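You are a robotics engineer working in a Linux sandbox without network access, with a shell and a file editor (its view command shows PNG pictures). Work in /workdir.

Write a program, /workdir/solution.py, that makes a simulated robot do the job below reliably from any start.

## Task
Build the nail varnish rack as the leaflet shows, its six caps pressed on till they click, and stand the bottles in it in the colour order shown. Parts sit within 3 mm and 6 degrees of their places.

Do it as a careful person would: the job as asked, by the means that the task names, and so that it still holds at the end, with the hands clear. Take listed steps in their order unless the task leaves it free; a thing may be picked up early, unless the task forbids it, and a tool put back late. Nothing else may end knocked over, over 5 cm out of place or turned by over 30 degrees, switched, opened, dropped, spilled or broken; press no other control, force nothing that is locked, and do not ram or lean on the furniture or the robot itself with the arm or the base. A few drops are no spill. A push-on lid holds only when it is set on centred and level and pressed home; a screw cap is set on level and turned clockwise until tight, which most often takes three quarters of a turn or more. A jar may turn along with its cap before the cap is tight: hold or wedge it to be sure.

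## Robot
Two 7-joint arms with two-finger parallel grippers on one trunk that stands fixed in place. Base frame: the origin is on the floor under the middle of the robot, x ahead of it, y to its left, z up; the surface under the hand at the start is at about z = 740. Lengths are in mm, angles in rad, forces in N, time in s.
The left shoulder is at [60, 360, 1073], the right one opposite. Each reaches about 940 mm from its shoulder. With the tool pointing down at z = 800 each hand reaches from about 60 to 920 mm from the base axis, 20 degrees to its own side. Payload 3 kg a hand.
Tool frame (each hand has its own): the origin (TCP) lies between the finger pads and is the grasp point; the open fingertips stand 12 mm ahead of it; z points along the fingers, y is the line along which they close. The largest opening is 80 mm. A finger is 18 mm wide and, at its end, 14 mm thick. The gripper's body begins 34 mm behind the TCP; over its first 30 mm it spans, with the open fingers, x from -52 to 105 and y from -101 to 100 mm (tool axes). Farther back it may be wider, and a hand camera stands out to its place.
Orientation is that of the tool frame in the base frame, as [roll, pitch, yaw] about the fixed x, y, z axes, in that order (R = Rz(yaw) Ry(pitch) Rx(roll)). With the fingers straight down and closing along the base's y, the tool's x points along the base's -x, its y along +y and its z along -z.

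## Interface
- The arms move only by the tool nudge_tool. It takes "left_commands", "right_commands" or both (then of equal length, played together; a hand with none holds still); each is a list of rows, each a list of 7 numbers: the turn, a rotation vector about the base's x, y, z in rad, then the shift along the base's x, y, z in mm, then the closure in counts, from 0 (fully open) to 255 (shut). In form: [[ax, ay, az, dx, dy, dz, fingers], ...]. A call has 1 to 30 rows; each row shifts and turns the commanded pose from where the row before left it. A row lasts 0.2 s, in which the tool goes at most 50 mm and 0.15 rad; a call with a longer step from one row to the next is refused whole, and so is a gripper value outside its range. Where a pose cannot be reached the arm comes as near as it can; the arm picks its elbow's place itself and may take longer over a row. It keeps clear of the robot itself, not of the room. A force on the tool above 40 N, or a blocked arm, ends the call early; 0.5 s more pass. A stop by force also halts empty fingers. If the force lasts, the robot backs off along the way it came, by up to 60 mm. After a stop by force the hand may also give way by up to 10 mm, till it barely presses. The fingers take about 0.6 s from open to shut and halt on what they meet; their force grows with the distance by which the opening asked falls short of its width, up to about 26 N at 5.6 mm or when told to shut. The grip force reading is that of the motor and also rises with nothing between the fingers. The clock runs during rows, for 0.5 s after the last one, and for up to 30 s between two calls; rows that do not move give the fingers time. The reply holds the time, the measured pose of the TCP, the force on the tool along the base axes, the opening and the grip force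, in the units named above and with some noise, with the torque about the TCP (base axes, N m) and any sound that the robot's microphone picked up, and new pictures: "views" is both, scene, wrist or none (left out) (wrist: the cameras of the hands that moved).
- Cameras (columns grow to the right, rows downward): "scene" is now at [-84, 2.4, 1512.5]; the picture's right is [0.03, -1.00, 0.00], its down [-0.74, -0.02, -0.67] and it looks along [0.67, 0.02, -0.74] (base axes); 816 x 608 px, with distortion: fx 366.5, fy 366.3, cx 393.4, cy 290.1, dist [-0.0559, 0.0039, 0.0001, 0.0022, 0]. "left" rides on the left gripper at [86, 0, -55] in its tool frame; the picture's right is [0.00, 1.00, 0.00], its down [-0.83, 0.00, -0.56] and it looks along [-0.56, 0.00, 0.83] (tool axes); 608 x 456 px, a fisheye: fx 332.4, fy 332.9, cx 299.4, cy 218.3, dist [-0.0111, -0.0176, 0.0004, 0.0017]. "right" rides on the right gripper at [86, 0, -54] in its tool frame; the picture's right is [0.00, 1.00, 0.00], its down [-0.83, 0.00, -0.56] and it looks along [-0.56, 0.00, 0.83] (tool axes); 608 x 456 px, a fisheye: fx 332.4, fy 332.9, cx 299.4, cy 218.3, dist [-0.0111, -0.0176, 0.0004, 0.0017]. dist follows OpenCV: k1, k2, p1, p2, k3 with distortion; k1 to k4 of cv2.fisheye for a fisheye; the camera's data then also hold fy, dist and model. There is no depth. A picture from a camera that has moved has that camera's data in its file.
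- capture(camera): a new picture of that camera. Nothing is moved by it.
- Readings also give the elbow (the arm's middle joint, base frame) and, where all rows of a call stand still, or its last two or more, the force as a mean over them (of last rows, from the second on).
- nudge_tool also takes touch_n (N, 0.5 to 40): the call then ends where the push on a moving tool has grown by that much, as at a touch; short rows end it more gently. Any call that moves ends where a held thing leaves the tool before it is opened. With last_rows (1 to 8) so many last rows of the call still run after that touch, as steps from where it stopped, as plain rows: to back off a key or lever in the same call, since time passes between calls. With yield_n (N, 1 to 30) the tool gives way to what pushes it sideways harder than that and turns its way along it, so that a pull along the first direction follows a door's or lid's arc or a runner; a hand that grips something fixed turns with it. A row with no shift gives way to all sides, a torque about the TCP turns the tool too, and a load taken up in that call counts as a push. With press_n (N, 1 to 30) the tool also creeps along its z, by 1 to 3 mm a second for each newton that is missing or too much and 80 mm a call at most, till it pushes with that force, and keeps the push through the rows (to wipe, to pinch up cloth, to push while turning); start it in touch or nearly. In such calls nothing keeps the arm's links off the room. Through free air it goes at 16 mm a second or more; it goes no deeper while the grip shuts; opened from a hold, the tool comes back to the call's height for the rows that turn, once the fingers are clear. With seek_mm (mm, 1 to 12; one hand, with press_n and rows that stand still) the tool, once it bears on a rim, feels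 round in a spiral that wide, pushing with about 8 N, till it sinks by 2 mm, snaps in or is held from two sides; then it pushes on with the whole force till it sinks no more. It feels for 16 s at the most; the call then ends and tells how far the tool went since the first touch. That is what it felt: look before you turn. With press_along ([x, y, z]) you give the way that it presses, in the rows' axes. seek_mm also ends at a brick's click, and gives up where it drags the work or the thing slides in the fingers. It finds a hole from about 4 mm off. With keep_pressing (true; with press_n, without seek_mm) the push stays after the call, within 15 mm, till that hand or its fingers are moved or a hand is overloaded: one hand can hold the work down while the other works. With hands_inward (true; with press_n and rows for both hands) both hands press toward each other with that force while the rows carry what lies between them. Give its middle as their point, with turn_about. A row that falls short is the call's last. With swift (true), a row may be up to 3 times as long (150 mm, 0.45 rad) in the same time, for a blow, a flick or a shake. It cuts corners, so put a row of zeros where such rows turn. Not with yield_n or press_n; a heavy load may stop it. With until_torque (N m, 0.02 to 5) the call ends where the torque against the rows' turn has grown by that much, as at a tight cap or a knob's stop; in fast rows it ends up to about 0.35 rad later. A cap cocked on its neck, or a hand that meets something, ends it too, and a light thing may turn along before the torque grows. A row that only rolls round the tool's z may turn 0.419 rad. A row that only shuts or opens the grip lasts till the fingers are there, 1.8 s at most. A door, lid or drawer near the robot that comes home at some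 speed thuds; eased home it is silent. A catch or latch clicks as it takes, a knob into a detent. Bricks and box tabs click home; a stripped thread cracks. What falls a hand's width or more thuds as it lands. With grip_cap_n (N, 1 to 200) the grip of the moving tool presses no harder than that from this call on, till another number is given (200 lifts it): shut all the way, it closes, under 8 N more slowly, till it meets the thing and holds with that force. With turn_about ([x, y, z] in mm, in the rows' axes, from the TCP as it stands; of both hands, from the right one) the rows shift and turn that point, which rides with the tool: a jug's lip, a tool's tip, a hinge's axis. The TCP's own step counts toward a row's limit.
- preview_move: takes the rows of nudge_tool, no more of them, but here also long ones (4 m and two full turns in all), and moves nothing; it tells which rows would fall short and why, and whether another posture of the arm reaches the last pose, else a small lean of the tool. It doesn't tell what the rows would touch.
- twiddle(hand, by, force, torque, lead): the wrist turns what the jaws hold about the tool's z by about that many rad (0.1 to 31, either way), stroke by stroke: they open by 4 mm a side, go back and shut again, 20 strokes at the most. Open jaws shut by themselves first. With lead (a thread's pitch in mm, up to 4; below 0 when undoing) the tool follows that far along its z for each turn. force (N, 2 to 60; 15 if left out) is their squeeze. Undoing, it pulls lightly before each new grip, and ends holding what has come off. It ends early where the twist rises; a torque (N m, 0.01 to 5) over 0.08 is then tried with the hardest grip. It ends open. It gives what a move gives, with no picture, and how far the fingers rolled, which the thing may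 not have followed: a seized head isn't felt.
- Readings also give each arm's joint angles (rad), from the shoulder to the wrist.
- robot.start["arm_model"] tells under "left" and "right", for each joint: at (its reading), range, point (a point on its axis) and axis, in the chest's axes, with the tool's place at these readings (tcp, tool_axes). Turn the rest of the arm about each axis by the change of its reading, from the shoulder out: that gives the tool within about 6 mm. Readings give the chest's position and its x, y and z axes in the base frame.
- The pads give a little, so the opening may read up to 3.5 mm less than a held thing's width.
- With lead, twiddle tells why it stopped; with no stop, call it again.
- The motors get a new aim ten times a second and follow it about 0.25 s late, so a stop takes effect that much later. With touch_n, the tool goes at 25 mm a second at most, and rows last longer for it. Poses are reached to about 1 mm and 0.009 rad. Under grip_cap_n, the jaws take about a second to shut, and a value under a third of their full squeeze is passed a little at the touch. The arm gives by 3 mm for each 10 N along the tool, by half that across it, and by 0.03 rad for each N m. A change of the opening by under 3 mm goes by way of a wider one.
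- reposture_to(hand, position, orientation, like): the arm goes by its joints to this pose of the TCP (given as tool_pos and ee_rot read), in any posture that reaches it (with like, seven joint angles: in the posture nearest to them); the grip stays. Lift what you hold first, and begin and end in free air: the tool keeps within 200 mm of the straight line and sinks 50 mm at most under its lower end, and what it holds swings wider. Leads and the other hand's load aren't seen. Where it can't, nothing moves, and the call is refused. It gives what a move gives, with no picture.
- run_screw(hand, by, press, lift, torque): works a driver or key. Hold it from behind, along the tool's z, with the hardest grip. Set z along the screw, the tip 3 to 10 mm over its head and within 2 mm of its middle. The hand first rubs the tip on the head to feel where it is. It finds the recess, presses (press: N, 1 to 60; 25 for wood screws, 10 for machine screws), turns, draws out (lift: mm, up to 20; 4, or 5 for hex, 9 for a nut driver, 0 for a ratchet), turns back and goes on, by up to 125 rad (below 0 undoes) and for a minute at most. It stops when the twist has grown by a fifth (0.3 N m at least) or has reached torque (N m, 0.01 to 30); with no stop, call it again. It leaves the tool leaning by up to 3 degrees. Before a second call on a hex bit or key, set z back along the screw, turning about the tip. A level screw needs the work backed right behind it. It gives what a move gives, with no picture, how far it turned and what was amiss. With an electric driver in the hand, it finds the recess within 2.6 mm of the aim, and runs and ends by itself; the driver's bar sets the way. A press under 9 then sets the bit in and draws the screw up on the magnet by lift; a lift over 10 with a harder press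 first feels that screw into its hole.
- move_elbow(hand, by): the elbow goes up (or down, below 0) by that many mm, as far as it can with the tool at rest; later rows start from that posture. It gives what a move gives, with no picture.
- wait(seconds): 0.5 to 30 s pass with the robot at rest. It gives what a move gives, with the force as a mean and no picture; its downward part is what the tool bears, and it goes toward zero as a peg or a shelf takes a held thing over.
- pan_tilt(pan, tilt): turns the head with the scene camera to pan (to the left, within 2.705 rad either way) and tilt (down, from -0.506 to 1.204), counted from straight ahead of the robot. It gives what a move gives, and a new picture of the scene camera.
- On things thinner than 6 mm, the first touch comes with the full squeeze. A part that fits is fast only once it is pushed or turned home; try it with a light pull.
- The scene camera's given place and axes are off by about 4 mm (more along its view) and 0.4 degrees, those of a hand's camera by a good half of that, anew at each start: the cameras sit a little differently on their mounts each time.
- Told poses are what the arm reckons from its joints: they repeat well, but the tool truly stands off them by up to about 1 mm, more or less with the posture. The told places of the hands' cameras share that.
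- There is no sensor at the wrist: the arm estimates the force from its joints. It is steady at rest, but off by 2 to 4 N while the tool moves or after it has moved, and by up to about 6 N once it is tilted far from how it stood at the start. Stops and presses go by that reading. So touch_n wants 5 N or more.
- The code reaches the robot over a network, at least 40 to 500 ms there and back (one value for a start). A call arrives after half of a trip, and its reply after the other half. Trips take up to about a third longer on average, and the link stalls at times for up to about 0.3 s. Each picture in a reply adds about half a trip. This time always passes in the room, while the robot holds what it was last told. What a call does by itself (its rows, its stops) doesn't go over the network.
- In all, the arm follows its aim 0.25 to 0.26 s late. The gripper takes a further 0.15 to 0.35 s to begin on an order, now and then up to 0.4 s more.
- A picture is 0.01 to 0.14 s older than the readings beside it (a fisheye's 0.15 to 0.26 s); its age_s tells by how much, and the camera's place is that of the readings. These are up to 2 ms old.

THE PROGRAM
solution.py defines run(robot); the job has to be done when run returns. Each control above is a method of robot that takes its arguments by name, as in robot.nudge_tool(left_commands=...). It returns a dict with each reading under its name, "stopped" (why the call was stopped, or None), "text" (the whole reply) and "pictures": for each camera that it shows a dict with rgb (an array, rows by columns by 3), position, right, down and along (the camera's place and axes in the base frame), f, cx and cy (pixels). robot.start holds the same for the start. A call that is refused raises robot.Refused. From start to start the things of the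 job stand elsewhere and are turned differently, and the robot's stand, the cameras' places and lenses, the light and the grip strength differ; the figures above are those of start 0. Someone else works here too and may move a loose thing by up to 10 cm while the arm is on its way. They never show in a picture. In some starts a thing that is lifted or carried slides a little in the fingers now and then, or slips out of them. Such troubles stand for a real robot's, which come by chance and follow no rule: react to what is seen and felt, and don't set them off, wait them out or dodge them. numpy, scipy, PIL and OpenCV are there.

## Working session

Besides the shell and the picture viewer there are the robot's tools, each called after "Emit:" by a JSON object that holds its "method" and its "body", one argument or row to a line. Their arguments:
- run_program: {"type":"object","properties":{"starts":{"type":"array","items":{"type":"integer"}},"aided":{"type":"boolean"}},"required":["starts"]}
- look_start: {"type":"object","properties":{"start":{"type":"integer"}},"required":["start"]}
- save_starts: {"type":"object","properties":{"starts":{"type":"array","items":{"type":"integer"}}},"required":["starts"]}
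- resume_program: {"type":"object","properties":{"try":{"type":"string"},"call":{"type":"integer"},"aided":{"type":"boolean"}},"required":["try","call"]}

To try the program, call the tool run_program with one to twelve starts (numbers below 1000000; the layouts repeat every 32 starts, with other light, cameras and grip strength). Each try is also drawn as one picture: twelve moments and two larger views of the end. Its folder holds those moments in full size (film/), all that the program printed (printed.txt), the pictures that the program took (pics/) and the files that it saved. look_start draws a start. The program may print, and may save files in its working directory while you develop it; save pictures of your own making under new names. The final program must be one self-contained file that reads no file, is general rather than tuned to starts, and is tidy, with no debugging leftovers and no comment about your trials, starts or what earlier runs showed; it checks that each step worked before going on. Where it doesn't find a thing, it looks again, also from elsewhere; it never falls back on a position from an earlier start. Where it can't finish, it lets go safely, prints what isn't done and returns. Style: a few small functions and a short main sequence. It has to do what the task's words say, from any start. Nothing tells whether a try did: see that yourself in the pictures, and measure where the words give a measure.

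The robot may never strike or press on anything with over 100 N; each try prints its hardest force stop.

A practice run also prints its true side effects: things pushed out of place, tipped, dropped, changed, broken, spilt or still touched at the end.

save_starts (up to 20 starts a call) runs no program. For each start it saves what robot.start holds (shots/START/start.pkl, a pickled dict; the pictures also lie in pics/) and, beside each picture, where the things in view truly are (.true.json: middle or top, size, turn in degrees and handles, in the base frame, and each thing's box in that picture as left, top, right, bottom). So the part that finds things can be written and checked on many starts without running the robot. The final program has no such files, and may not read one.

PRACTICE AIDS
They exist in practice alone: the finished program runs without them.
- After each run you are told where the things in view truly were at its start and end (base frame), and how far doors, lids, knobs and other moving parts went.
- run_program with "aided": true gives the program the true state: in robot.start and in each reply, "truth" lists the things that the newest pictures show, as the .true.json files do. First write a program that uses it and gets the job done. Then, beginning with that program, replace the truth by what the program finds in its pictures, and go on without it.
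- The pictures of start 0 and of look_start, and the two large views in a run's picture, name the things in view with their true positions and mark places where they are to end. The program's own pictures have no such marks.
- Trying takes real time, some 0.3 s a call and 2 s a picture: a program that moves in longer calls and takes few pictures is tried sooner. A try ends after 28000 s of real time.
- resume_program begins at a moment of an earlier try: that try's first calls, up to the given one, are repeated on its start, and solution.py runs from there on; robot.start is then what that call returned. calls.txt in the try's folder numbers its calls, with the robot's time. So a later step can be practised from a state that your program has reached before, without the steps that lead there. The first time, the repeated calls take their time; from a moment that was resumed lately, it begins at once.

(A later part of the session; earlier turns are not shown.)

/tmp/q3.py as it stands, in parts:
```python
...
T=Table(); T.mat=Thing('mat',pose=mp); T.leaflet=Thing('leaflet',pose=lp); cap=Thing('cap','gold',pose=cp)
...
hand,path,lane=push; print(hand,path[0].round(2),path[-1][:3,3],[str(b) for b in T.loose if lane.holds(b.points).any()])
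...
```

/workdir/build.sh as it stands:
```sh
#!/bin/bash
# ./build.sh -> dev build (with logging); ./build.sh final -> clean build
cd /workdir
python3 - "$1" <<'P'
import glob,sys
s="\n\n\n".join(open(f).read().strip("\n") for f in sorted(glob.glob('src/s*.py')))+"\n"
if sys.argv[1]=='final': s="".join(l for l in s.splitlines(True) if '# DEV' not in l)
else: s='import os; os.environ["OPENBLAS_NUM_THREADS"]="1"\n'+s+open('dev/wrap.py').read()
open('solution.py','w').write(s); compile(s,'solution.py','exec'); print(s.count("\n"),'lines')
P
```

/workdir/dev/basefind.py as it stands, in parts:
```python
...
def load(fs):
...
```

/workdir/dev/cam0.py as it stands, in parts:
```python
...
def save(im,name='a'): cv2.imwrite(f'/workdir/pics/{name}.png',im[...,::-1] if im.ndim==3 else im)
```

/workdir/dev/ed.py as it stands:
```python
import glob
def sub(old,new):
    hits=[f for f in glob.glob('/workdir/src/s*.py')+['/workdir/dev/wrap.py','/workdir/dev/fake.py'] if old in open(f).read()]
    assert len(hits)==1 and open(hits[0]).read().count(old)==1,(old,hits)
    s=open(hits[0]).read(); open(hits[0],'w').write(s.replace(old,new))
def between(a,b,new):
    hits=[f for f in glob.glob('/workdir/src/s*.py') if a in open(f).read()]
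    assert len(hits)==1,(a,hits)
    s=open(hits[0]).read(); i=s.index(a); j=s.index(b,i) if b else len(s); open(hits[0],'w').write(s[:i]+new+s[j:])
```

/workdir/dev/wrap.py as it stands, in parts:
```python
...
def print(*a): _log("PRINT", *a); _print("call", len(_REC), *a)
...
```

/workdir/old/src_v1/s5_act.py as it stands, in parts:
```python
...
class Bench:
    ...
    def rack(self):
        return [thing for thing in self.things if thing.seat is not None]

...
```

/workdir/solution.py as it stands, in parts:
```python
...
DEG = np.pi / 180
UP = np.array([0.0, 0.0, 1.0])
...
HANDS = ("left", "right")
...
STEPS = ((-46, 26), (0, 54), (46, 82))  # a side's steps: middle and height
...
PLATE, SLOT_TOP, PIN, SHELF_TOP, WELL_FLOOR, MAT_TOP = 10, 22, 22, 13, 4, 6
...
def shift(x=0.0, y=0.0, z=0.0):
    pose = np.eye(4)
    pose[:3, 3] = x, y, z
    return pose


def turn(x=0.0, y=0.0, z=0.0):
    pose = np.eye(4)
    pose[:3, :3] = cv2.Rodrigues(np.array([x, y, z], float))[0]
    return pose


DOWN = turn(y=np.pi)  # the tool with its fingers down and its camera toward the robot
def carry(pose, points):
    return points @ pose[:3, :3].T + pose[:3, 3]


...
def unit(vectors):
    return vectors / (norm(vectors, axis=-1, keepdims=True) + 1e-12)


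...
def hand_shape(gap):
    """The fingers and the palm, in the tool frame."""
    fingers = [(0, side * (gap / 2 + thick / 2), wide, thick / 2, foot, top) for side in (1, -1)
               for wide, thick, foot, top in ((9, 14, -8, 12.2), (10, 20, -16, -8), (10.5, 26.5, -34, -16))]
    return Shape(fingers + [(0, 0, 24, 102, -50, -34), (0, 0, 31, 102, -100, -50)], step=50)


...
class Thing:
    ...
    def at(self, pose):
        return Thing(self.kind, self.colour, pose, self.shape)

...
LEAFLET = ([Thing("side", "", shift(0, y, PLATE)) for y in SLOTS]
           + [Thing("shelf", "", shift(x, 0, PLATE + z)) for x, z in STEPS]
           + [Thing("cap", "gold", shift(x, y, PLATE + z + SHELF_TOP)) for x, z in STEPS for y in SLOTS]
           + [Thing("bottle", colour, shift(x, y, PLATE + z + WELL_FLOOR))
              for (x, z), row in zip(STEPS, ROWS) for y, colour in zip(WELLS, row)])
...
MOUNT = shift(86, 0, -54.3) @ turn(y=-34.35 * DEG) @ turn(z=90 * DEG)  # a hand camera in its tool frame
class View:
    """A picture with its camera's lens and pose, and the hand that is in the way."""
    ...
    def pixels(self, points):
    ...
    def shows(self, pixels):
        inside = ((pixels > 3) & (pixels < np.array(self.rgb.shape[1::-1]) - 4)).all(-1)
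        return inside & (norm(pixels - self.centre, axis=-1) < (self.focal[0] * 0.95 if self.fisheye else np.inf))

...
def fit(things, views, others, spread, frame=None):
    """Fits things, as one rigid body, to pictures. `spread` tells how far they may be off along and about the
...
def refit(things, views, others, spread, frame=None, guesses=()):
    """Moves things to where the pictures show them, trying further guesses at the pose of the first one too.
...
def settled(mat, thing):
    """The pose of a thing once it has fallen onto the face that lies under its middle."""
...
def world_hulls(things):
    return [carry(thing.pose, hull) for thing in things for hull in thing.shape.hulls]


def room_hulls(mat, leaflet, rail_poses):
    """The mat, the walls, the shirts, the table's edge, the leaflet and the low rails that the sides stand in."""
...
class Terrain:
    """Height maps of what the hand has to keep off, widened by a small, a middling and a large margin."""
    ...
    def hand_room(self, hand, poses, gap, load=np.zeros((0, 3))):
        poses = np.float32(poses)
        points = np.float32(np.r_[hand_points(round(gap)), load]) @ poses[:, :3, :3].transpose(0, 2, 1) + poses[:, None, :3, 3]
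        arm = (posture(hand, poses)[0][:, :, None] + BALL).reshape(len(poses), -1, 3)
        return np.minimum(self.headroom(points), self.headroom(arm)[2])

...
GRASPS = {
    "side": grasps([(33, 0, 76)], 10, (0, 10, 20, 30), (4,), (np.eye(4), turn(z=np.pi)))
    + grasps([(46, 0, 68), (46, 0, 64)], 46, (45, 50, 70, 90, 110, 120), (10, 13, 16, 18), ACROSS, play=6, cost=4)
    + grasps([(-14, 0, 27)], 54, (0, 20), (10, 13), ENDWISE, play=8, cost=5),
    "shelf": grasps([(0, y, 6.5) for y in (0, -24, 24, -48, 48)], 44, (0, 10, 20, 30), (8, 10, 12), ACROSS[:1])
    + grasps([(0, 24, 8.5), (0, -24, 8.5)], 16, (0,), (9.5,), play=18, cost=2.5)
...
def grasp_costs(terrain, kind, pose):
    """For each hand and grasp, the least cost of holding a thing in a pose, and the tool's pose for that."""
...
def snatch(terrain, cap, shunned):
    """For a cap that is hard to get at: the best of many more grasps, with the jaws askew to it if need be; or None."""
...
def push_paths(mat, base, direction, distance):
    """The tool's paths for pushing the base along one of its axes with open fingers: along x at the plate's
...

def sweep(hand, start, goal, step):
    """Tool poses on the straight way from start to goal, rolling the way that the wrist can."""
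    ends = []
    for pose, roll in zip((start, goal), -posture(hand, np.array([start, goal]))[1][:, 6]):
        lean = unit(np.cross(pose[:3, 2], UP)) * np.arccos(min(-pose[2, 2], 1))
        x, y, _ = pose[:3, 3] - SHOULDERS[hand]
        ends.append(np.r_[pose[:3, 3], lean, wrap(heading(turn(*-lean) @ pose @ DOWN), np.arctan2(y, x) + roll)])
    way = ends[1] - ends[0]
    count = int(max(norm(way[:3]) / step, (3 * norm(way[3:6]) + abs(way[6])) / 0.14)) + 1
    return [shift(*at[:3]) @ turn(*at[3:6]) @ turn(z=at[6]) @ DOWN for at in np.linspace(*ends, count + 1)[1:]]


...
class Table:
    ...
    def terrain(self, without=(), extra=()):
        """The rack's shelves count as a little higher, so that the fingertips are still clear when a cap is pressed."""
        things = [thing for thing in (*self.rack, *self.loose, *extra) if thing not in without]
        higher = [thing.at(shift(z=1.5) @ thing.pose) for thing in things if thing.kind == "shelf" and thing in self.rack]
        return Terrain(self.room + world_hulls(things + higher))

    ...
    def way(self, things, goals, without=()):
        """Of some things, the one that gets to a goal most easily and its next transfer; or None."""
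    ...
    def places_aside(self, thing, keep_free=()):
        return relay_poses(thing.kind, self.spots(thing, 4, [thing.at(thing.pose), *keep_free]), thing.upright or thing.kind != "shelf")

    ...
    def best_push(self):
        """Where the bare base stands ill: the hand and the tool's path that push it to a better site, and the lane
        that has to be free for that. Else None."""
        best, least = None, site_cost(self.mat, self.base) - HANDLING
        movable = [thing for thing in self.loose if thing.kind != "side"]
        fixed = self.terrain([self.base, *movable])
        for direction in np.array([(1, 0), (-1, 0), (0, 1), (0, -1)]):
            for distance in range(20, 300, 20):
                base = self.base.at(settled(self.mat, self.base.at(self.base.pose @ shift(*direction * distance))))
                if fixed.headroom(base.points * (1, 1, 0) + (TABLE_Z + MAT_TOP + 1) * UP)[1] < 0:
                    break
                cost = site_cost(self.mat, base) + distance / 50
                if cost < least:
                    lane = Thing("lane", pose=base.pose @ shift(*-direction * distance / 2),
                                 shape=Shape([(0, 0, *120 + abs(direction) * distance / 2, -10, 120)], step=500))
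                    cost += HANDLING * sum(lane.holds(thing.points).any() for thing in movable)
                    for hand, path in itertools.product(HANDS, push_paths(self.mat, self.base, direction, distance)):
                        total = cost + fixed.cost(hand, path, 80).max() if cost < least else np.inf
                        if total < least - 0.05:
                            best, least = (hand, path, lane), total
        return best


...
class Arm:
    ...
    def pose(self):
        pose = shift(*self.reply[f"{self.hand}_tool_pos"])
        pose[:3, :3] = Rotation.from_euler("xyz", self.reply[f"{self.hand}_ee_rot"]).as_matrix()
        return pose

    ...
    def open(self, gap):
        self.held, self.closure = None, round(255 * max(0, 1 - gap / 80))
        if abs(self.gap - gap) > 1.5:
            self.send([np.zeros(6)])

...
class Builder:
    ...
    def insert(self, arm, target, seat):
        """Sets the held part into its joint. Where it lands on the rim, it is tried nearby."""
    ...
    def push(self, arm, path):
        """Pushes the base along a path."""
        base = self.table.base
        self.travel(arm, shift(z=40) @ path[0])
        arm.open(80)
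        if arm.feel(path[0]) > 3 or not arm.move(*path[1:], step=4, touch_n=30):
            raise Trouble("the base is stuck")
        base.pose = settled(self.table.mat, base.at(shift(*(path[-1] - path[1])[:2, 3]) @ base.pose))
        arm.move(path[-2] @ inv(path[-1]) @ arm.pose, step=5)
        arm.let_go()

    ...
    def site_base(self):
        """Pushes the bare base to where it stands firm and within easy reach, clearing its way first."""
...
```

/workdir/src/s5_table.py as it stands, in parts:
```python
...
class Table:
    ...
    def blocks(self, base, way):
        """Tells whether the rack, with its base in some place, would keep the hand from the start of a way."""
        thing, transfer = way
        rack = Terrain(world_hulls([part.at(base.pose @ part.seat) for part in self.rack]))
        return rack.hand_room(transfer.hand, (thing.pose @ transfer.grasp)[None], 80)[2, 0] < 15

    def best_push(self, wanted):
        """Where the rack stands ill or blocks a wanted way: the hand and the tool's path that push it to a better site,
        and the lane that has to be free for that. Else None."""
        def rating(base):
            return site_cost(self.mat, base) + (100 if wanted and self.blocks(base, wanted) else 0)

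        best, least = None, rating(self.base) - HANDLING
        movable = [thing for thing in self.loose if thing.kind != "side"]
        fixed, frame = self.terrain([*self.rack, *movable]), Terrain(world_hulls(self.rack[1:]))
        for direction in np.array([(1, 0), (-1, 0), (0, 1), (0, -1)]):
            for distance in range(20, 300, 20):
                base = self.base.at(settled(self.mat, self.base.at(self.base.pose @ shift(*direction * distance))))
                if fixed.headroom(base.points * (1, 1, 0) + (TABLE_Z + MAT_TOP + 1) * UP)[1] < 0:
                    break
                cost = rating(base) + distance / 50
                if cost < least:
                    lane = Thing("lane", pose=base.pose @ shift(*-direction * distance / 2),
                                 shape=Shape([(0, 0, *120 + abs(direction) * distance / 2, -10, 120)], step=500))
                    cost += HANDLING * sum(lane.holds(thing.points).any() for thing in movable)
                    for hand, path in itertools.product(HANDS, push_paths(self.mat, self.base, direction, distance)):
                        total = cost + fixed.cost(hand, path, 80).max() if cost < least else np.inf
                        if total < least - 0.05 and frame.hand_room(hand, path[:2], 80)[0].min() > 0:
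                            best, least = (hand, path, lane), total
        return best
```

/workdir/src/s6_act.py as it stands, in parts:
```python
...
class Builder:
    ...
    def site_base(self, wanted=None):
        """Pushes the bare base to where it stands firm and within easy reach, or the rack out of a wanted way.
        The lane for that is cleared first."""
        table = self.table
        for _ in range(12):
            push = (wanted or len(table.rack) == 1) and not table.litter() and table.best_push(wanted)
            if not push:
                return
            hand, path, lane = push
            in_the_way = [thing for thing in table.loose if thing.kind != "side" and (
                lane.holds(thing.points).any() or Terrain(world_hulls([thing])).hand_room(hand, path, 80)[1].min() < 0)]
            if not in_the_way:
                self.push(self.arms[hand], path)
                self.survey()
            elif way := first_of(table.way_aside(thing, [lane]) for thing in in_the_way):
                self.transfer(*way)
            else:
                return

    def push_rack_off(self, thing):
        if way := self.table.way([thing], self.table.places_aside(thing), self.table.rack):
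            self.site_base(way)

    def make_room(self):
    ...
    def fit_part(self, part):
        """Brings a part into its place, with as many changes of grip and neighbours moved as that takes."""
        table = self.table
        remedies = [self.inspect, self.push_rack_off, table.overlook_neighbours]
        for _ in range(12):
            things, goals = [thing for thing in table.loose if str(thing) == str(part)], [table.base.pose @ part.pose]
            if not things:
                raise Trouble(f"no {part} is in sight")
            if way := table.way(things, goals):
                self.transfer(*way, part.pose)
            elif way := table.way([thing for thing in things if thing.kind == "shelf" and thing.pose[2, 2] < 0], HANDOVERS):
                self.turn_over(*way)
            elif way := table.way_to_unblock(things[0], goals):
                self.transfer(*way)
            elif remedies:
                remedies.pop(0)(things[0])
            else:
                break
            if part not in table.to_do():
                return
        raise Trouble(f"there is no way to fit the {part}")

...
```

```bash
cd /workdir && cat > /tmp/q5.py <<'EOF'
exec(open('/tmp/q3.py').read().split("t=time.time(); way=")[0])
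for d in (20,40,60,80,100):
    for p in T.rack: p.pose=shift(689-d,125,746)@p.seat
    t=time.time(); s=snatch(T.terrain([cap]),cap,[]); print(d,s and (round(s.cost,1),s.grasp[:3,3].round(1),(inv(cap.pose@s.grasp)@np.r_[cap.middle,1]).round(1)),round(time.time()-t,1))
for p in T.rack: p.pose=shift(689,125,746)@p.seat
for sh in T.rack[3:6]:
    c,tools=grasp_costs(T.terrain([sh]),'shelf',sh.pose)
    k=np.unravel_index(c.argmin(),c.shape); print(sh.middle,c.min(),k,GRASPS['shelf'][k[1]][1:3],tools[k].round(2)[:3].tolist())
EOF
python3 /tmp/q5.py; grep -n '^SHAPES' -A22 solution.py | cut -c1-170
```

```text
20 None 3.8
40 None 2.9
60 None 2.2
80 None 4.5
100 None 4.0
[643.  125.  788.5] 1.2536175857777632 (np.int64(0), np.int64(105)) (16, 34) [[-1.0, 0.0, 0.0, 643.0], [0.0, 1.0, 0.0, 149.0], [-0.0, 0.0, -1.0, 800.0]]
[689.  125.  816.5] 1.2531426181297136 (np.int64(0), np.int64(105)) (16, 34) [[-1.0, 0.0, 0.0, 689.0], [0.0, 1.0, 0.0, 149.0], [-0.0, 0.0, -1.0, 828.0]]
[735.  125.  844.5] 0.045813989073926614 (np.int64(0), np.int64(0)) (44, 56) [[0.0, 1.0, -0.0, 735.0], [1.0, -0.0, -0.0, 125.0], [-0.0, 0.0, -1.0, 852.5]]
161:SHAPES = {
162-    "mat": Shape([(0, 0, 150, 389.5, 0, MAT_TOP)], step=12),
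163-    "leaflet": Shape([(0.2, 0, 0.2, 210, 0, 296), (-0.2, -132.5, 0.2, 46.5, 10, 78)], step=8),
164-    "base": Shape([(0, 0, 80, 108, 0, PLATE - 1), *slot_walls(SLOTS[0]), *slot_walls(SLOTS[1])], step=5),
165-    "side": Shape([(x, 0, 23, 4.9, 0, z) for x, z in STEPS],
166-                  [(x, 0, [(z, 3), (z + PIN - 1.5, 3), (z + PIN, 2)]) for x, z in STEPS], step=3),
167-    "shelf": Shape([(0, 0, 22, 103, 0, SHELF_TOP)], step=3.5,
168-                   rims=[(0, y, SHELF_TOP, 16.1) for y in WELLS] + [(0, y, SHELF_TOP, 3.75) for y in SLOTS]),
169-    "cap": Shape(turned=[(0, 0, [(0, 8), (11.6, 8), (14, 6)])], step=1,
170-                 rims=[(0, 0, 0, 3.75), (0, 0, 0, 8), (0, 0, 11.6, 8), (0, 0, 14, 6)]),
171-    "bottle": Shape(turned=[(0, 0, [(0, 13.7), (1.5, 14.9), (32.5, 14.9), (39, 9.6), (73.5, 8.5), (75.6, 7.5)])],
172-                    rims=[(0, 0, 39, 9.6)], step=2.5),
173-}
174-
175-
176-@functools.cache
177-def hand_shape(gap):
178-    """The fingers and the palm, in the tool frame."""
179-    fingers = [(0, side * (gap / 2 + thick / 2), wide, thick / 2, foot, top) for side in (1, -1)
180-               for wide, thick, foot, top in ((9, 14, -8, 12.2), (10, 20, -16, -8), (10.5, 26.5, -34, -16))]
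181-    return Shape(fingers + [(0, 0, 24, 102, -50, -34), (0, 0, 31, 102, -100, -50)], step=50)
182-
183-
```

```bash
cd /workdir && grep -n '^LEAFLET' -A5 solution.py | cut -c1-170; grep -n '^STEPS\|^WELLS\|SHELF_TOP =\|SHELF_TOP,.*=' solution.py | head -4; cat > /tmp/e11.py <<'EOF'
import sys; sys.path.insert(0,'dev')
from ed import *
sub('''def sweep(hand, start, goal, step):
''','''def tow_paths(mat, base, direction, distance):
    """The same for the built rack, with the open fingertips in the outer wells of its middle shelf."""
    sites = np.array([settled(mat, base.at(base.pose @ shift(*direction * ahead))) for ahead in range(0, distance + 11, 10)])
    return [sites @ shift(z=STEPS[1][1] + PLATE + SHELF_TOP + 5) @ turn(z=spin) @ DOWN for spin in (0, np.pi)]


def sweep(hand, start, goal, step):
''')
sub("[None], 80)[2, 0] < 15","[None], 80)[2, 0] < 0")
sub("        fixed, frame = self.terrain([*self.rack, *movable]), Terrain(world_hulls(self.rack[1:]))\n",
    "        fixed, paths = self.terrain([*self.rack, *movable]), tow_paths if wanted else push_paths\n")
sub("if total < least - 0.05 and frame.hand_room(hand, path[:2], 80)[0].min() > 0:","if total < least - 0.05:")
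sub("itertools.product(HANDS, push_paths(self.mat,","itertools.product(HANDS, paths(self.mat,")
sub('''    def push_rack_off(self, thing):
        if way := self.table.way([thing], self.table.places_aside(thing), self.table.rack):
            self.site_base(way)
''','''    def tow_rack_off(self, thing):
        """Takes the rack away from a thing that it keeps the hands from, if its shelves are on and still empty."""
        table = self.table
        if thing.kind == "cap" and all(part.kind != "bottle" for part in table.rack):
            self.site_base(table.way([thing], table.places_aside(thing), table.rack))
''')
sub("self.push_rack_off,","self.tow_rack_off,")
sub("or the rack out of a wanted way.","or tows the rack out of a wanted way.")
sub('''        base.pose = settled(self.table.mat, base.at(shift(*(path[-1] - path[1])[:2, 3]) @ base.pose))
''','''        site = settled(self.table.mat, base.at(shift(*(path[-1] - path[1])[:2, 3]) @ base.pose))
        for part in self.table.rack:
            part.pose = site @ part.seat
''')
EOF
python3 /tmp/e11.py; python3 /tmp/q3.py
```

```text
219:LEAFLET = ([Thing("side", "", shift(0, y, PLATE)) for y in SLOTS]
220-           + [Thing("shelf", "", shift(x, 0, PLATE + z)) for x, z in STEPS]
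221-           + [Thing("cap", "gold", shift(x, y, PLATE + z + SHELF_TOP)) for x, z in STEPS for y in SLOTS]
222-           + [Thing("bottle", colour, shift(x, y, PLATE + z + WELL_FLOOR))
223-              for (x, z), row in zip(STEPS, ROWS) for y, colour in zip(WELLS, row)])
224-
28:STEPS = ((-46, 26), (0, 54), (46, 82))  # a side's steps: middle and height
30:WELLS = (48, 0, -48)
31:PLATE, SLOT_TOP, PIN, SHELF_TOP, WELL_FLOOR, MAT_TOP = 10, 22, 22, 13, 4, 6
('left', np.float64(6.8994659759639685), True, array([[ 6.3000e-01,  3.8000e-01,  6.8000e-01,  9.1099e+02],
       [ 2.6000e-01, -9.3000e-01,  2.8000e-01,  1.7139e+02],
       [ 7.3000e-01, -0.0000e+00, -6.8000e-01,  7.5594e+02],
       [ 0.0000e+00,  0.0000e+00,  0.0000e+00,  1.0000e+00]])) 3.4158823490142822
0.3403909206390381
left [[ -1.     0.     0.   689.  ]
 [  0.     1.     0.   125.  ]
 [ -0.     0.    -1.   827.99]
 [  0.     0.     0.     1.  ]] [689.         355.         827.99442898] []
[[-7.20556641 -7.20556641]
 [-7.20556641 -7.20556641]
 [-7.20556641 -7.20556641]]
('left', np.float64(6.8994659759639685), True, array([-7.836331  , -2.45401986, -0.06462184]))
None
```

```bash
cd /workdir && ./build.sh && python3 - <<'EOF'
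import pickle
mp,lp,cp=pickle.load(open('/tmp/s297.pkl','rb'))
open('solution.py','a').write(f'''
_init = Table.__init__
def _preset(T):
    _init(T)
    T.mat = Thing("mat", pose=np.array({mp.tolist()})); T.leaflet = Thing("leaflet", pose=np.array({lp.tolist()}))
    T.base.pose = shift(689, 125, 746)
    for p in LEAFLET[:10]:
        t = p.at(T.base.pose @ p.pose); t.seat = p.pose; T.rack.append(t)
    T.rails = [shift(688, -28, 746), shift(688, -74, 746)]; T.room = room_hulls(T.mat, T.leaflet, T.rails)
Table.__init__ = _preset
''')
EOF
```

```text
1829 lines
```

Emit:
{"method": "resume_program", "body": {
  "try": "032_start297",
  "call": 432
}}

```text
start 297: the program ran to its end; ended at 2339 s after 627 calls; force stops 0; side effects: none; picture: runs/033_start297/film.png
truly, at the start (base frame, mm): rack base middle [688.0, 125.0, 757.0], turned -90.0 degrees; stepped rack side middle [688.0, -28.0, 798.0], turned -90.0 degrees; stepped rack side middle [688.0, -74.0, 798.0], turned -90.0 degrees; rack shelf middle [415.0, 398.0, 746.0], turned -87.0 degrees; red varnish bottle middle [413.0, 108.0, 778.0], turned 19.0 degrees; orange varnish bottle middle [797.0, -117.0, 784.0], turned 160.0 degrees; yellow varnish bottle middle [472.0, 66.0, 778.0], turned -52.0 degrees; rack shelf middle [634.0, 479.0, 752.0], turned -84.0 degrees; green varnish bottle middle [418.0, -89.0, 778.0], turned -121.0 degrees; teal varnish bottle middle [571.0, -327.0, 778.0], turned 51.0 degrees; blue varnish bottle middle [828.0, -313.0, 778.0], turned -87.0 degrees; rack shelf middle [720.0, 385.0, 752.0], turned -90.0 degrees; purple varnish bottle middle [898.0, -216.0, 778.0], turned 136.0 degrees; pink varnish bottle middle [535.0, 59.0, 784.0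], turned -18.0 degrees; white varnish bottle middle [833.0, 53.0, 778.0], turned 161.0 degrees; gold end cap middle [775.0, 591.0, 747.0], turned -173.0 degrees
truly, at the end (base frame, mm): rack base middle [691.0, 351.0, 757.0], turned -91.0 degrees; stepped rack side middle [693.0, 439.0, 808.0], turned -91.0 degrees; stepped rack side middle [690.0, 263.0, 808.0], turned -91.0 degrees; rack shelf middle [737.0, 350.0, 844.0], turned 89.0 degrees; red varnish bottle middle [645.0, 399.0, 824.0], turned 48.0 degrees; orange varnish bottle middle [646.0, 352.0, 824.0], turned -36.0 degrees; yellow varnish bottle middle [646.0, 304.0, 824.0], turned -68.0 degrees; rack shelf middle [646.0, 352.0, 788.0], turned 90.0 degrees; green varnish bottle middle [692.0, 398.0, 852.0], turned -167.0 degrees; teal varnish bottle middle [692.0, 351.0, 852.0], turned 80.0 degrees; blue varnish bottle middle [692.0, 303.0, 852.0], turned -57.0 degrees; rack shelf middle [692.0, 351.0, 816.0], turned -91.0 degrees; purple varnish bottle middle [739.0, 399.0, 880.0], turned -75.0 degrees; pink varnish bottle middle [738.0, 351.0, 880.0], turned -34.0 degrees; white varnish bottle middle [737.0, 302.0, 880.0], turned -64.0 degrees; gold end cap middle [644.0, 263.0, 802.0], turned 171.0 degrees
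call 627 The rack is built and filled.
real 1849 cpu 457
```

```bash
cd /workdir && ./build.sh final && python3 dev/lint.py && cp solution.py old/solution_v10_clean.py && diff old/solution_v9_clean.py solution.py | cut -c1-160; python3 - <<'EOF'
import glob,os,time
for r in sorted(glob.glob('runs/032_start*')):
    t=[os.path.getmtime(f) for f in glob.glob(r+'/pics/*.png')]
    print(r[-3:],time.strftime('%H:%M',time.gmtime(min(t))),time.strftime('%H:%M',time.gmtime(max(t))),round((max(t)-min(t))/60),len(t))
EOF
grep -n "push\|PRINT" runs/033_start297/log.txt | cut -c1-160; uptime; ps aux --sort=-%cpu | head -4 | cut -c1-150; timeout 60 python3 dev/endcrops.py 033
```

```text
1735 lines
longest lines [142, 142, 142, 145, 145] over 120: 74
longest functions [(21, 'fit_part'), (21, 'update'), (22, 'fit'), (24, 'best_push'), (24, 'climb'), (27, 'posture')]
['            print(f"Trouble: {trouble}.")', '    print("Not fitted: " + ", ".join(map(str, left)) if left else "The rack is built and filled.")']
1037a1038,1043
> def tow_paths(mat, base, direction, distance):
>     """The same for the built rack, with the open fingertips in the outer wells of its middle shelf."""
>     sites = np.array([settled(mat, base.at(base.pose @ shift(*direction * ahead))) for ahead in range(0, distance + 11, 10)])
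>     return [sites @ shift(z=STEPS[1][1] + PLATE + SHELF_TOP + 5) @ turn(z=spin) @ DOWN for spin in (0, np.pi)]
> 
> 
1206,1209c1212,1224
<     def best_push(self):
<         """Where the bare base stands ill: the hand and the tool's path that push it to a better site, and the lane
<         that has to be free for that. Else None."""
<         best, least = None, site_cost(self.mat, self.base) - HANDLING
---
>     def blocks(self, base, way):
>         """Tells whether the rack, with its base in some place, would keep the hand from the start of a way."""
>         thing, transfer = way
>         rack = Terrain(world_hulls([part.at(base.pose @ part.seat) for part in self.rack]))
>         return rack.hand_room(transfer.hand, (thing.pose @ transfer.grasp)[None], 80)[2, 0] < 0
> 
>     def best_push(self, wanted):
>         """Where the rack stands ill or blocks a wanted way: the hand and the tool's path that push it to a better site,
>         and the lane that has to be free for that. Else None."""
>         def rating(base):
>             return site_cost(self.mat, base) + (100 if wanted and self.blocks(base, wanted) else 0)
> 
>         best, least = None, rating(self.base) - HANDLING
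1211c1226
<         fixed = self.terrain([self.base, *movable])
---
>         fixed, paths = self.terrain([*self.rack, *movable]), tow_paths if wanted else push_paths
1217c1232
<                 cost = site_cost(self.mat, base) + distance / 50
---
>                 cost = rating(base) + distance / 50
1222c1237
<                     for hand, path in itertools.product(HANDS, push_paths(self.mat, self.base, direction, distance)):
---
>                     for hand, path in itertools.product(HANDS, paths(self.mat, self.base, direction, distance)):
1455c1470,1471
<         self.examine(self.hover(thing.middle + 60 * UP, 80), thing)
---
>         with contextlib.suppress(Trouble):
>             self.examine(self.hover(thing.middle + 60 * UP, 80), thing)
1605c1621,1623
<         base.pose = settled(self.table.mat, base.at(shift(*(path[-1] - path[1])[:2, 3]) @ base.pose))
---
>         site = settled(self.table.mat, base.at(shift(*(path[-1] - path[1])[:2, 3]) @ base.pose))
>         for part in self.table.rack:
>             part.pose = site @ part.seat
1631,1632c1649,1651
<     def site_base(self):
<         """Pushes the bare base to where it stands firm and within easy reach, clearing its way first."""
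---
>     def site_base(self, wanted=None):
>         """Pushes the bare base to where it stands firm and within easy reach, or tows the rack out of a wanted way.
>         The lane for that is cleared first."""
1635c1654
<             push = len(table.rack) == 1 and not table.litter() and table.best_push()
---
>             push = (wanted or len(table.rack) == 1) and not table.litter() and table.best_push(wanted)
1648a1668,1673
>     def tow_rack_off(self, thing):
>         """Takes the rack away from a thing that it keeps the hands from, if its shelves are on and still empty."""
>         table = self.table
>         if thing.kind == "cap" and all(part.kind != "bottle" for part in table.rack):
>             self.site_base(table.way([thing], table.places_aside(thing), table.rack))
> 
1663c1688
<         remedies = [self.inspect, table.overlook_neighbours]
---
>         remedies = [self.inspect, self.tow_rack_off, table.overlook_neighbours]
1675,1676c1700
<                 with contextlib.suppress(Trouble):
<                     remedies.pop(0)(things[0])
---
>                 remedies.pop(0)(things[0])
296 00:00 00:00 0 106
297 00:00 00:00 0 150
298 00:00 00:00 0 129
299 00:00 00:00 0 94
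300 00:00 00:00 0 88
301 00:00 00:00 0 101
302 00:00 00:00 0 109
303 00:00 00:00 0 88
304 00:00 00:00 0 122
305 00:00 00:00 0 182
306 00:00 00:00 0 147
307 00:00 00:00 0 126
14:75 push left [690.4 123.7 828.0] tilt 0 yaw -1 -> [692.8 373.7 828.0] tilt 0 yaw -1
219:627 PRINT The rack is built and filled.
 12:39:06 up 22:34,  0 users,  load average: 0.17, 0.22, 0.23
USER       PID %CPU %MEM    VSZ   RSS TTY      STAT START   TIME COMMAND
agent    13799  1.3  0.0   5776  2840 ?        S    12:39   0:00 bash /dev/fd/3
root         1  0.6  0.3  68588 15192 ?        S<Ll Dec23   8:42 /process_api --firecracker-init --addr 0.0.0.0:2024 --max-ws-buffer-size 32768 --bloc
```

View /tmp/end_033_0.png

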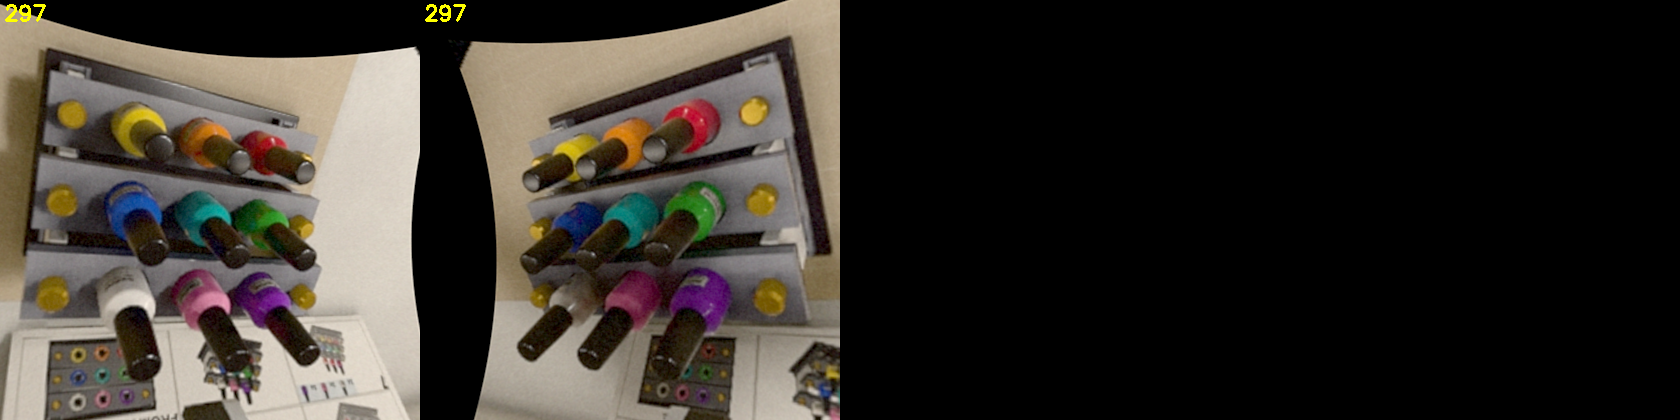

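Emit:
{"method": "run_program", "body": {
  "starts": [328]
}}

```text
start 328: the program ran to its end; ended at 1378 s after 785 calls; force stops 0; side effects: none; picture: runs/034_start328/film.png
truly, at the start (base frame, mm): rack base middle [472.0, -102.0, 756.0], turned -98.0 degrees; stepped rack side middle [688.0, -228.0, 798.0], turned -90.0 degrees; stepped rack side middle [688.0, -274.0, 798.0], turned -90.0 degrees; rack shelf middle [717.0, 377.0, 746.0], turned -172.0 degrees; red varnish bottle middle [735.0, -346.0, 784.0], turned -156.0 degrees; orange varnish bottle middle [778.0, -419.0, 784.0], turned -81.0 degrees; yellow varnish bottle middle [457.0, -300.0, 755.0], turned -92.0 degrees; rack shelf middle [699.0, -34.0, 752.0], turned -117.0 degrees; green varnish bottle middle [821.0, -485.0, 778.0], turned 33.0 degrees; teal varnish bottle middle [915.0, -249.0, 778.0], turned 133.0 degrees; blue varnish bottle middle [666.0, -539.0, 778.0], turned -93.0 degrees; rack shelf middle [731.0, 193.0, 752.0], turned -96.0 degrees; purple varnish bottle middle [888.0, -315.0, 755.0], turned 81.0 degrees; pink varnish bottle middle [844.0, -223.0, 778.0], turned 177.0 degrees; white varnish bottle middle [749.0, -538.0, 778.0], turned -95.0 degrees; gold end cap middle [609.0, 95.0, 753.0], turned -126.0 degrees
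truly, at the end (base frame, mm): rack base middle [394.0, -90.0, 751.0], turned -99.0 degrees; stepped rack side middle [381.0, -178.0, 802.0], turned -99.0 degrees; stepped rack side middle [408.0, -4.0, 802.0], turned -99.0 degrees; rack shelf middle [394.0, -91.0, 810.0], turned 81.0 degrees; red varnish bottle middle [357.0, -36.0, 818.0], turned -105.0 degrees; orange varnish bottle middle [350.0, -84.0, 818.0], turned -44.0 degrees; yellow varnish bottle middle [343.0, -132.0, 818.0], turned -62.0 degrees; rack shelf middle [349.0, -83.0, 782.0], turned -99.0 degrees; green varnish bottle middle [402.0, -42.0, 846.0], turned 84.0 degrees; teal varnish bottle middle [395.0, -91.0, 846.0], turned 4.0 degrees; blue varnish bottle middle [387.0, -138.0, 846.0], turned -42.0 degrees; rack shelf middle [439.0, -97.0, 838.0], turned -99.0 degrees; purple varnish bottle middle [447.0, -50.0, 874.0], turned 5.0 degrees; pink varnish bottle middle [440.0, -97.0, 874.0], turned 48.0 degrees; white varnish bottle middle [433.0, -145.0, 874.0], turned -44.0 degrees; gold end cap middle [336.0, -171.0, 796.0], turned 59.0 degrees
Trouble: the side doesn't sit right.
The rack is built and filled.
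```

```bash
cd /workdir && cmp solution.py runs/034_start328/solution.py && echo same && timeout 60 python3 dev/endcrops.py 034; sed -i 's/^D={/D={328:((394,-90,751,-99),[(381,-178,802),(408,-4,802)],[(394,-91,810),(349,-83,782),(439,-97,838)],[(357,-36,818),(350,-84,818),(343,-132,818),(402,-42,846),(395,-91,846),(387,-138,846),(447,-50,874),(440,-97,874),(433,-145,874)],(336,-171,796)),/' /tmp/truth.py; python3 /tmp/truth.py | head -1; grep -nE "open\(['\"f]|DEV|pickle|truth|start [0-9]" solution.py; timeout 100 python3 dev/measure.py 032_start305 2>&1 | tail -1
```

```text
same
328 side 1.3 shelf 1.0 bottle 2.6 cap 1.8
305 views 4 share 0.39 worst gold cap 2.5 [-0.3 -1.1  2.3] | side [ 0.1 -1.2] shelf [ 0.6 -0.4] bottle [ 0.3 -0.3] | cap z [ 0.9 -0.6  0.1  2.3  0.6 -0.1]
```

View /tmp/end_034_0.png

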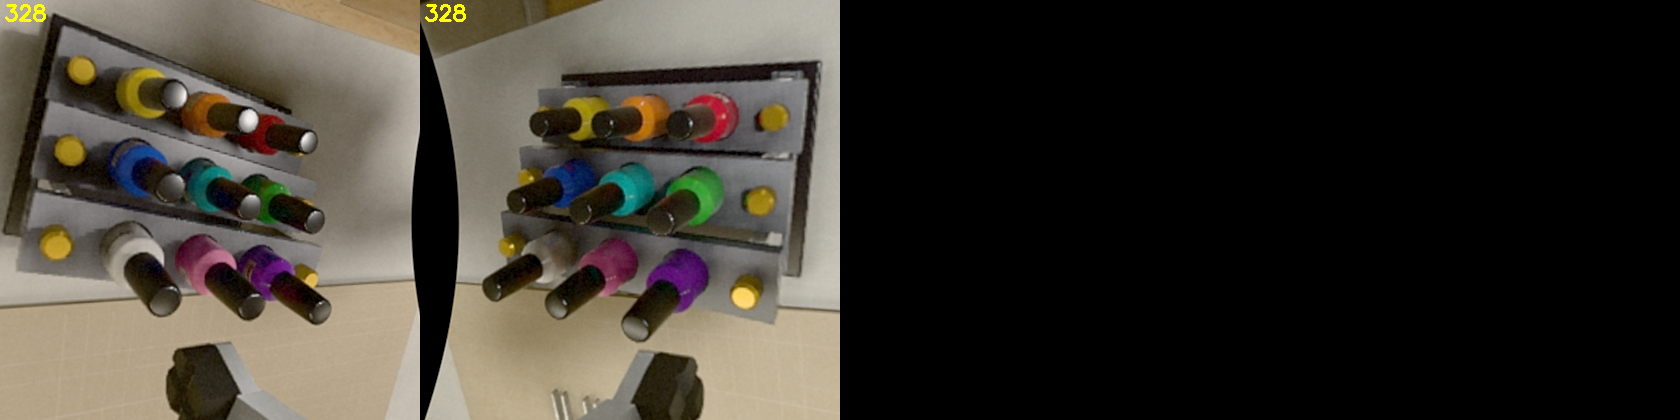

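```bash
cd /workdir && grep -n "^SLOTS" solution.py; cat > /tmp/m305.py <<'EOF'
import sys; sys.path.insert(0,'dev')
from measure import *
r='runs/032_start305'
fs=sorted(glob.glob(r+'/pics/*.png'),key=lambda f:int(f.split('/')[-1].split('_')[0]))[-30:]
pose=shift(609,-43,746)@turn(z=-82*DEG)
rack=[Thing('base',pose=pose)]+[t.at(pose@t.pose) for t in LEAFLET]
vs=[]
for f in fs:
    p=json.load(open(f[:-4]+'.json')); p['rgb']=np.array(Image.open(f).convert('RGB')); v=View(p)
    u,_,w=np.linalg.svd(v.pose[:3,:3]); v.pose[:3,:3]=u@w
    v.hand=Thing('hand',pose=v.pose@inv(MOUNT),shape=hand_shape(80)); v.name=f.split('/')[-1]
    if not v.shows(v.pixels(rack[9].middle)): continue
    m,s=fit(rack[3:6],[v],rack[12:],(3,3,3,.5,.5,.5)); v.pose=inv(m)@v.pose; v.hand.pose=inv(m)@v.hand.pose
    v.s=s; vs.append(v)
tiles=[]
for v in vs:
    c=rack[9].middle; z=unit(c-v.eye); x=unit(np.cross(z,UP)); y=np.cross(z,x)
    a,b=np.meshgrid(np.linspace(-25,25,250),np.linspace(-25,25,250))
    px=v.pixels(c+a[...,None]*x+b[...,None]*y).astype(np.float32)
    im=np.uint8(255*(cv2.remap(v.rgb,px[...,0],px[...,1],cv2.INTER_CUBIC)/255.)**0.65)
    for zz,rr in ((0,8),(14,6)):
        for t in np.linspace(0,6.28,24):
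            q=carry(rack[9].pose,np.array([rr*np.cos(t),rr*np.sin(t),zz]))-c; cv2.circle(im,(int(125+5*q@x),int(125+5*q@y)),1,(255,0,0),-1)
    cv2.putText(im,f'{v.name} {v.s:.2f}',(2,14),0,0.45,(255,255,0),1); tiles.append(im)
tiles=tiles[-14:]; tiles+=[tiles[0]*0]*(14-len(tiles))
Image.fromarray(np.vstack([np.hstack(tiles[:7]),np.hstack(tiles[7:])])).save('/tmp/c305.png')
good=[v for v in vs if v.s>0.4 and v.name[:4] not in('1641','1655','1652')]
for t in rack[6:12]:
    m0=t.middle; s=refit([t],good,rack,(1.5,1.5,2,.05,.05,1)); print(m0.round(),(t.middle-m0).round(1),round(s,2))
print(len(good))
EOF
timeout 120 python3 /tmp/m305.py
```

```text
29:SLOTS = (88, -88)
[690.  15. 802.] [ 0.2  0.5 -0. ] 0.46
[515. -10. 802.] [ 0.1 -0.1 -0.3] 0.66
[696. -31. 830.] [-0.2  0.3  0.7] 0.55
[522. -55. 830.] [-0.3  0.3  0.4] 0.61
[703. -76. 858.] [-0.3  0.5  0.9] 0.5
[ 528. -101.  858.] [-0.4  0.8  0.5] 0.62
14
```

View /tmp/c305.png

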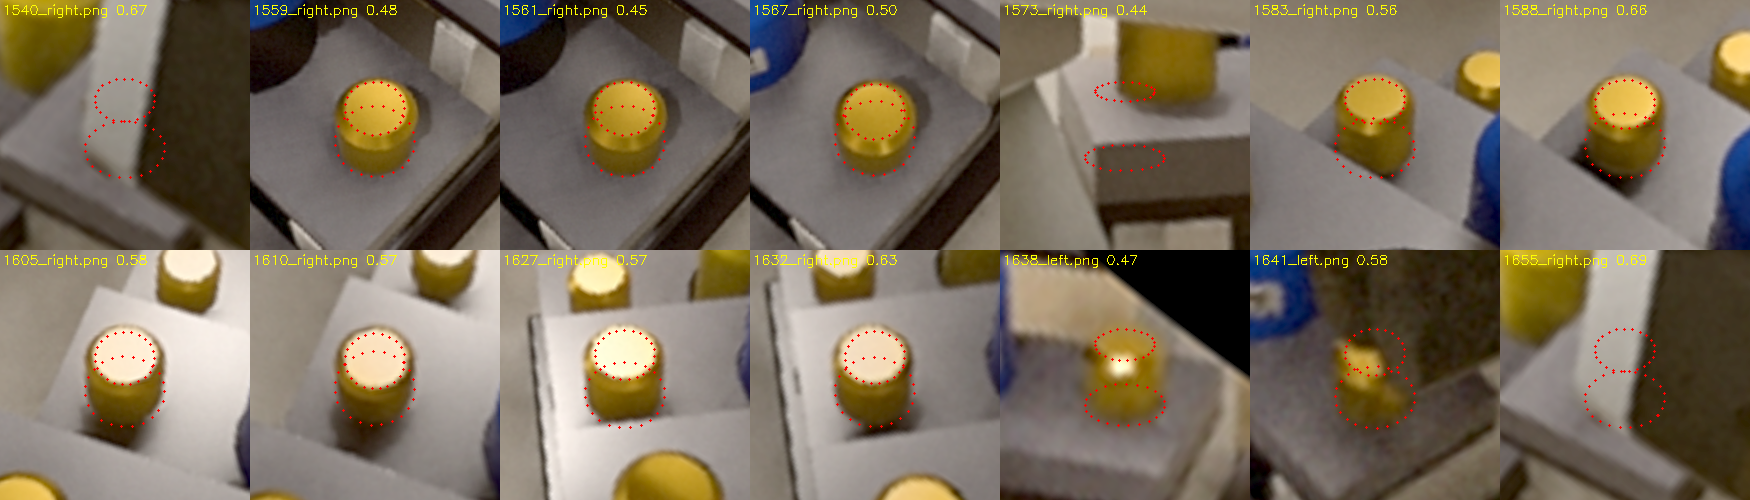

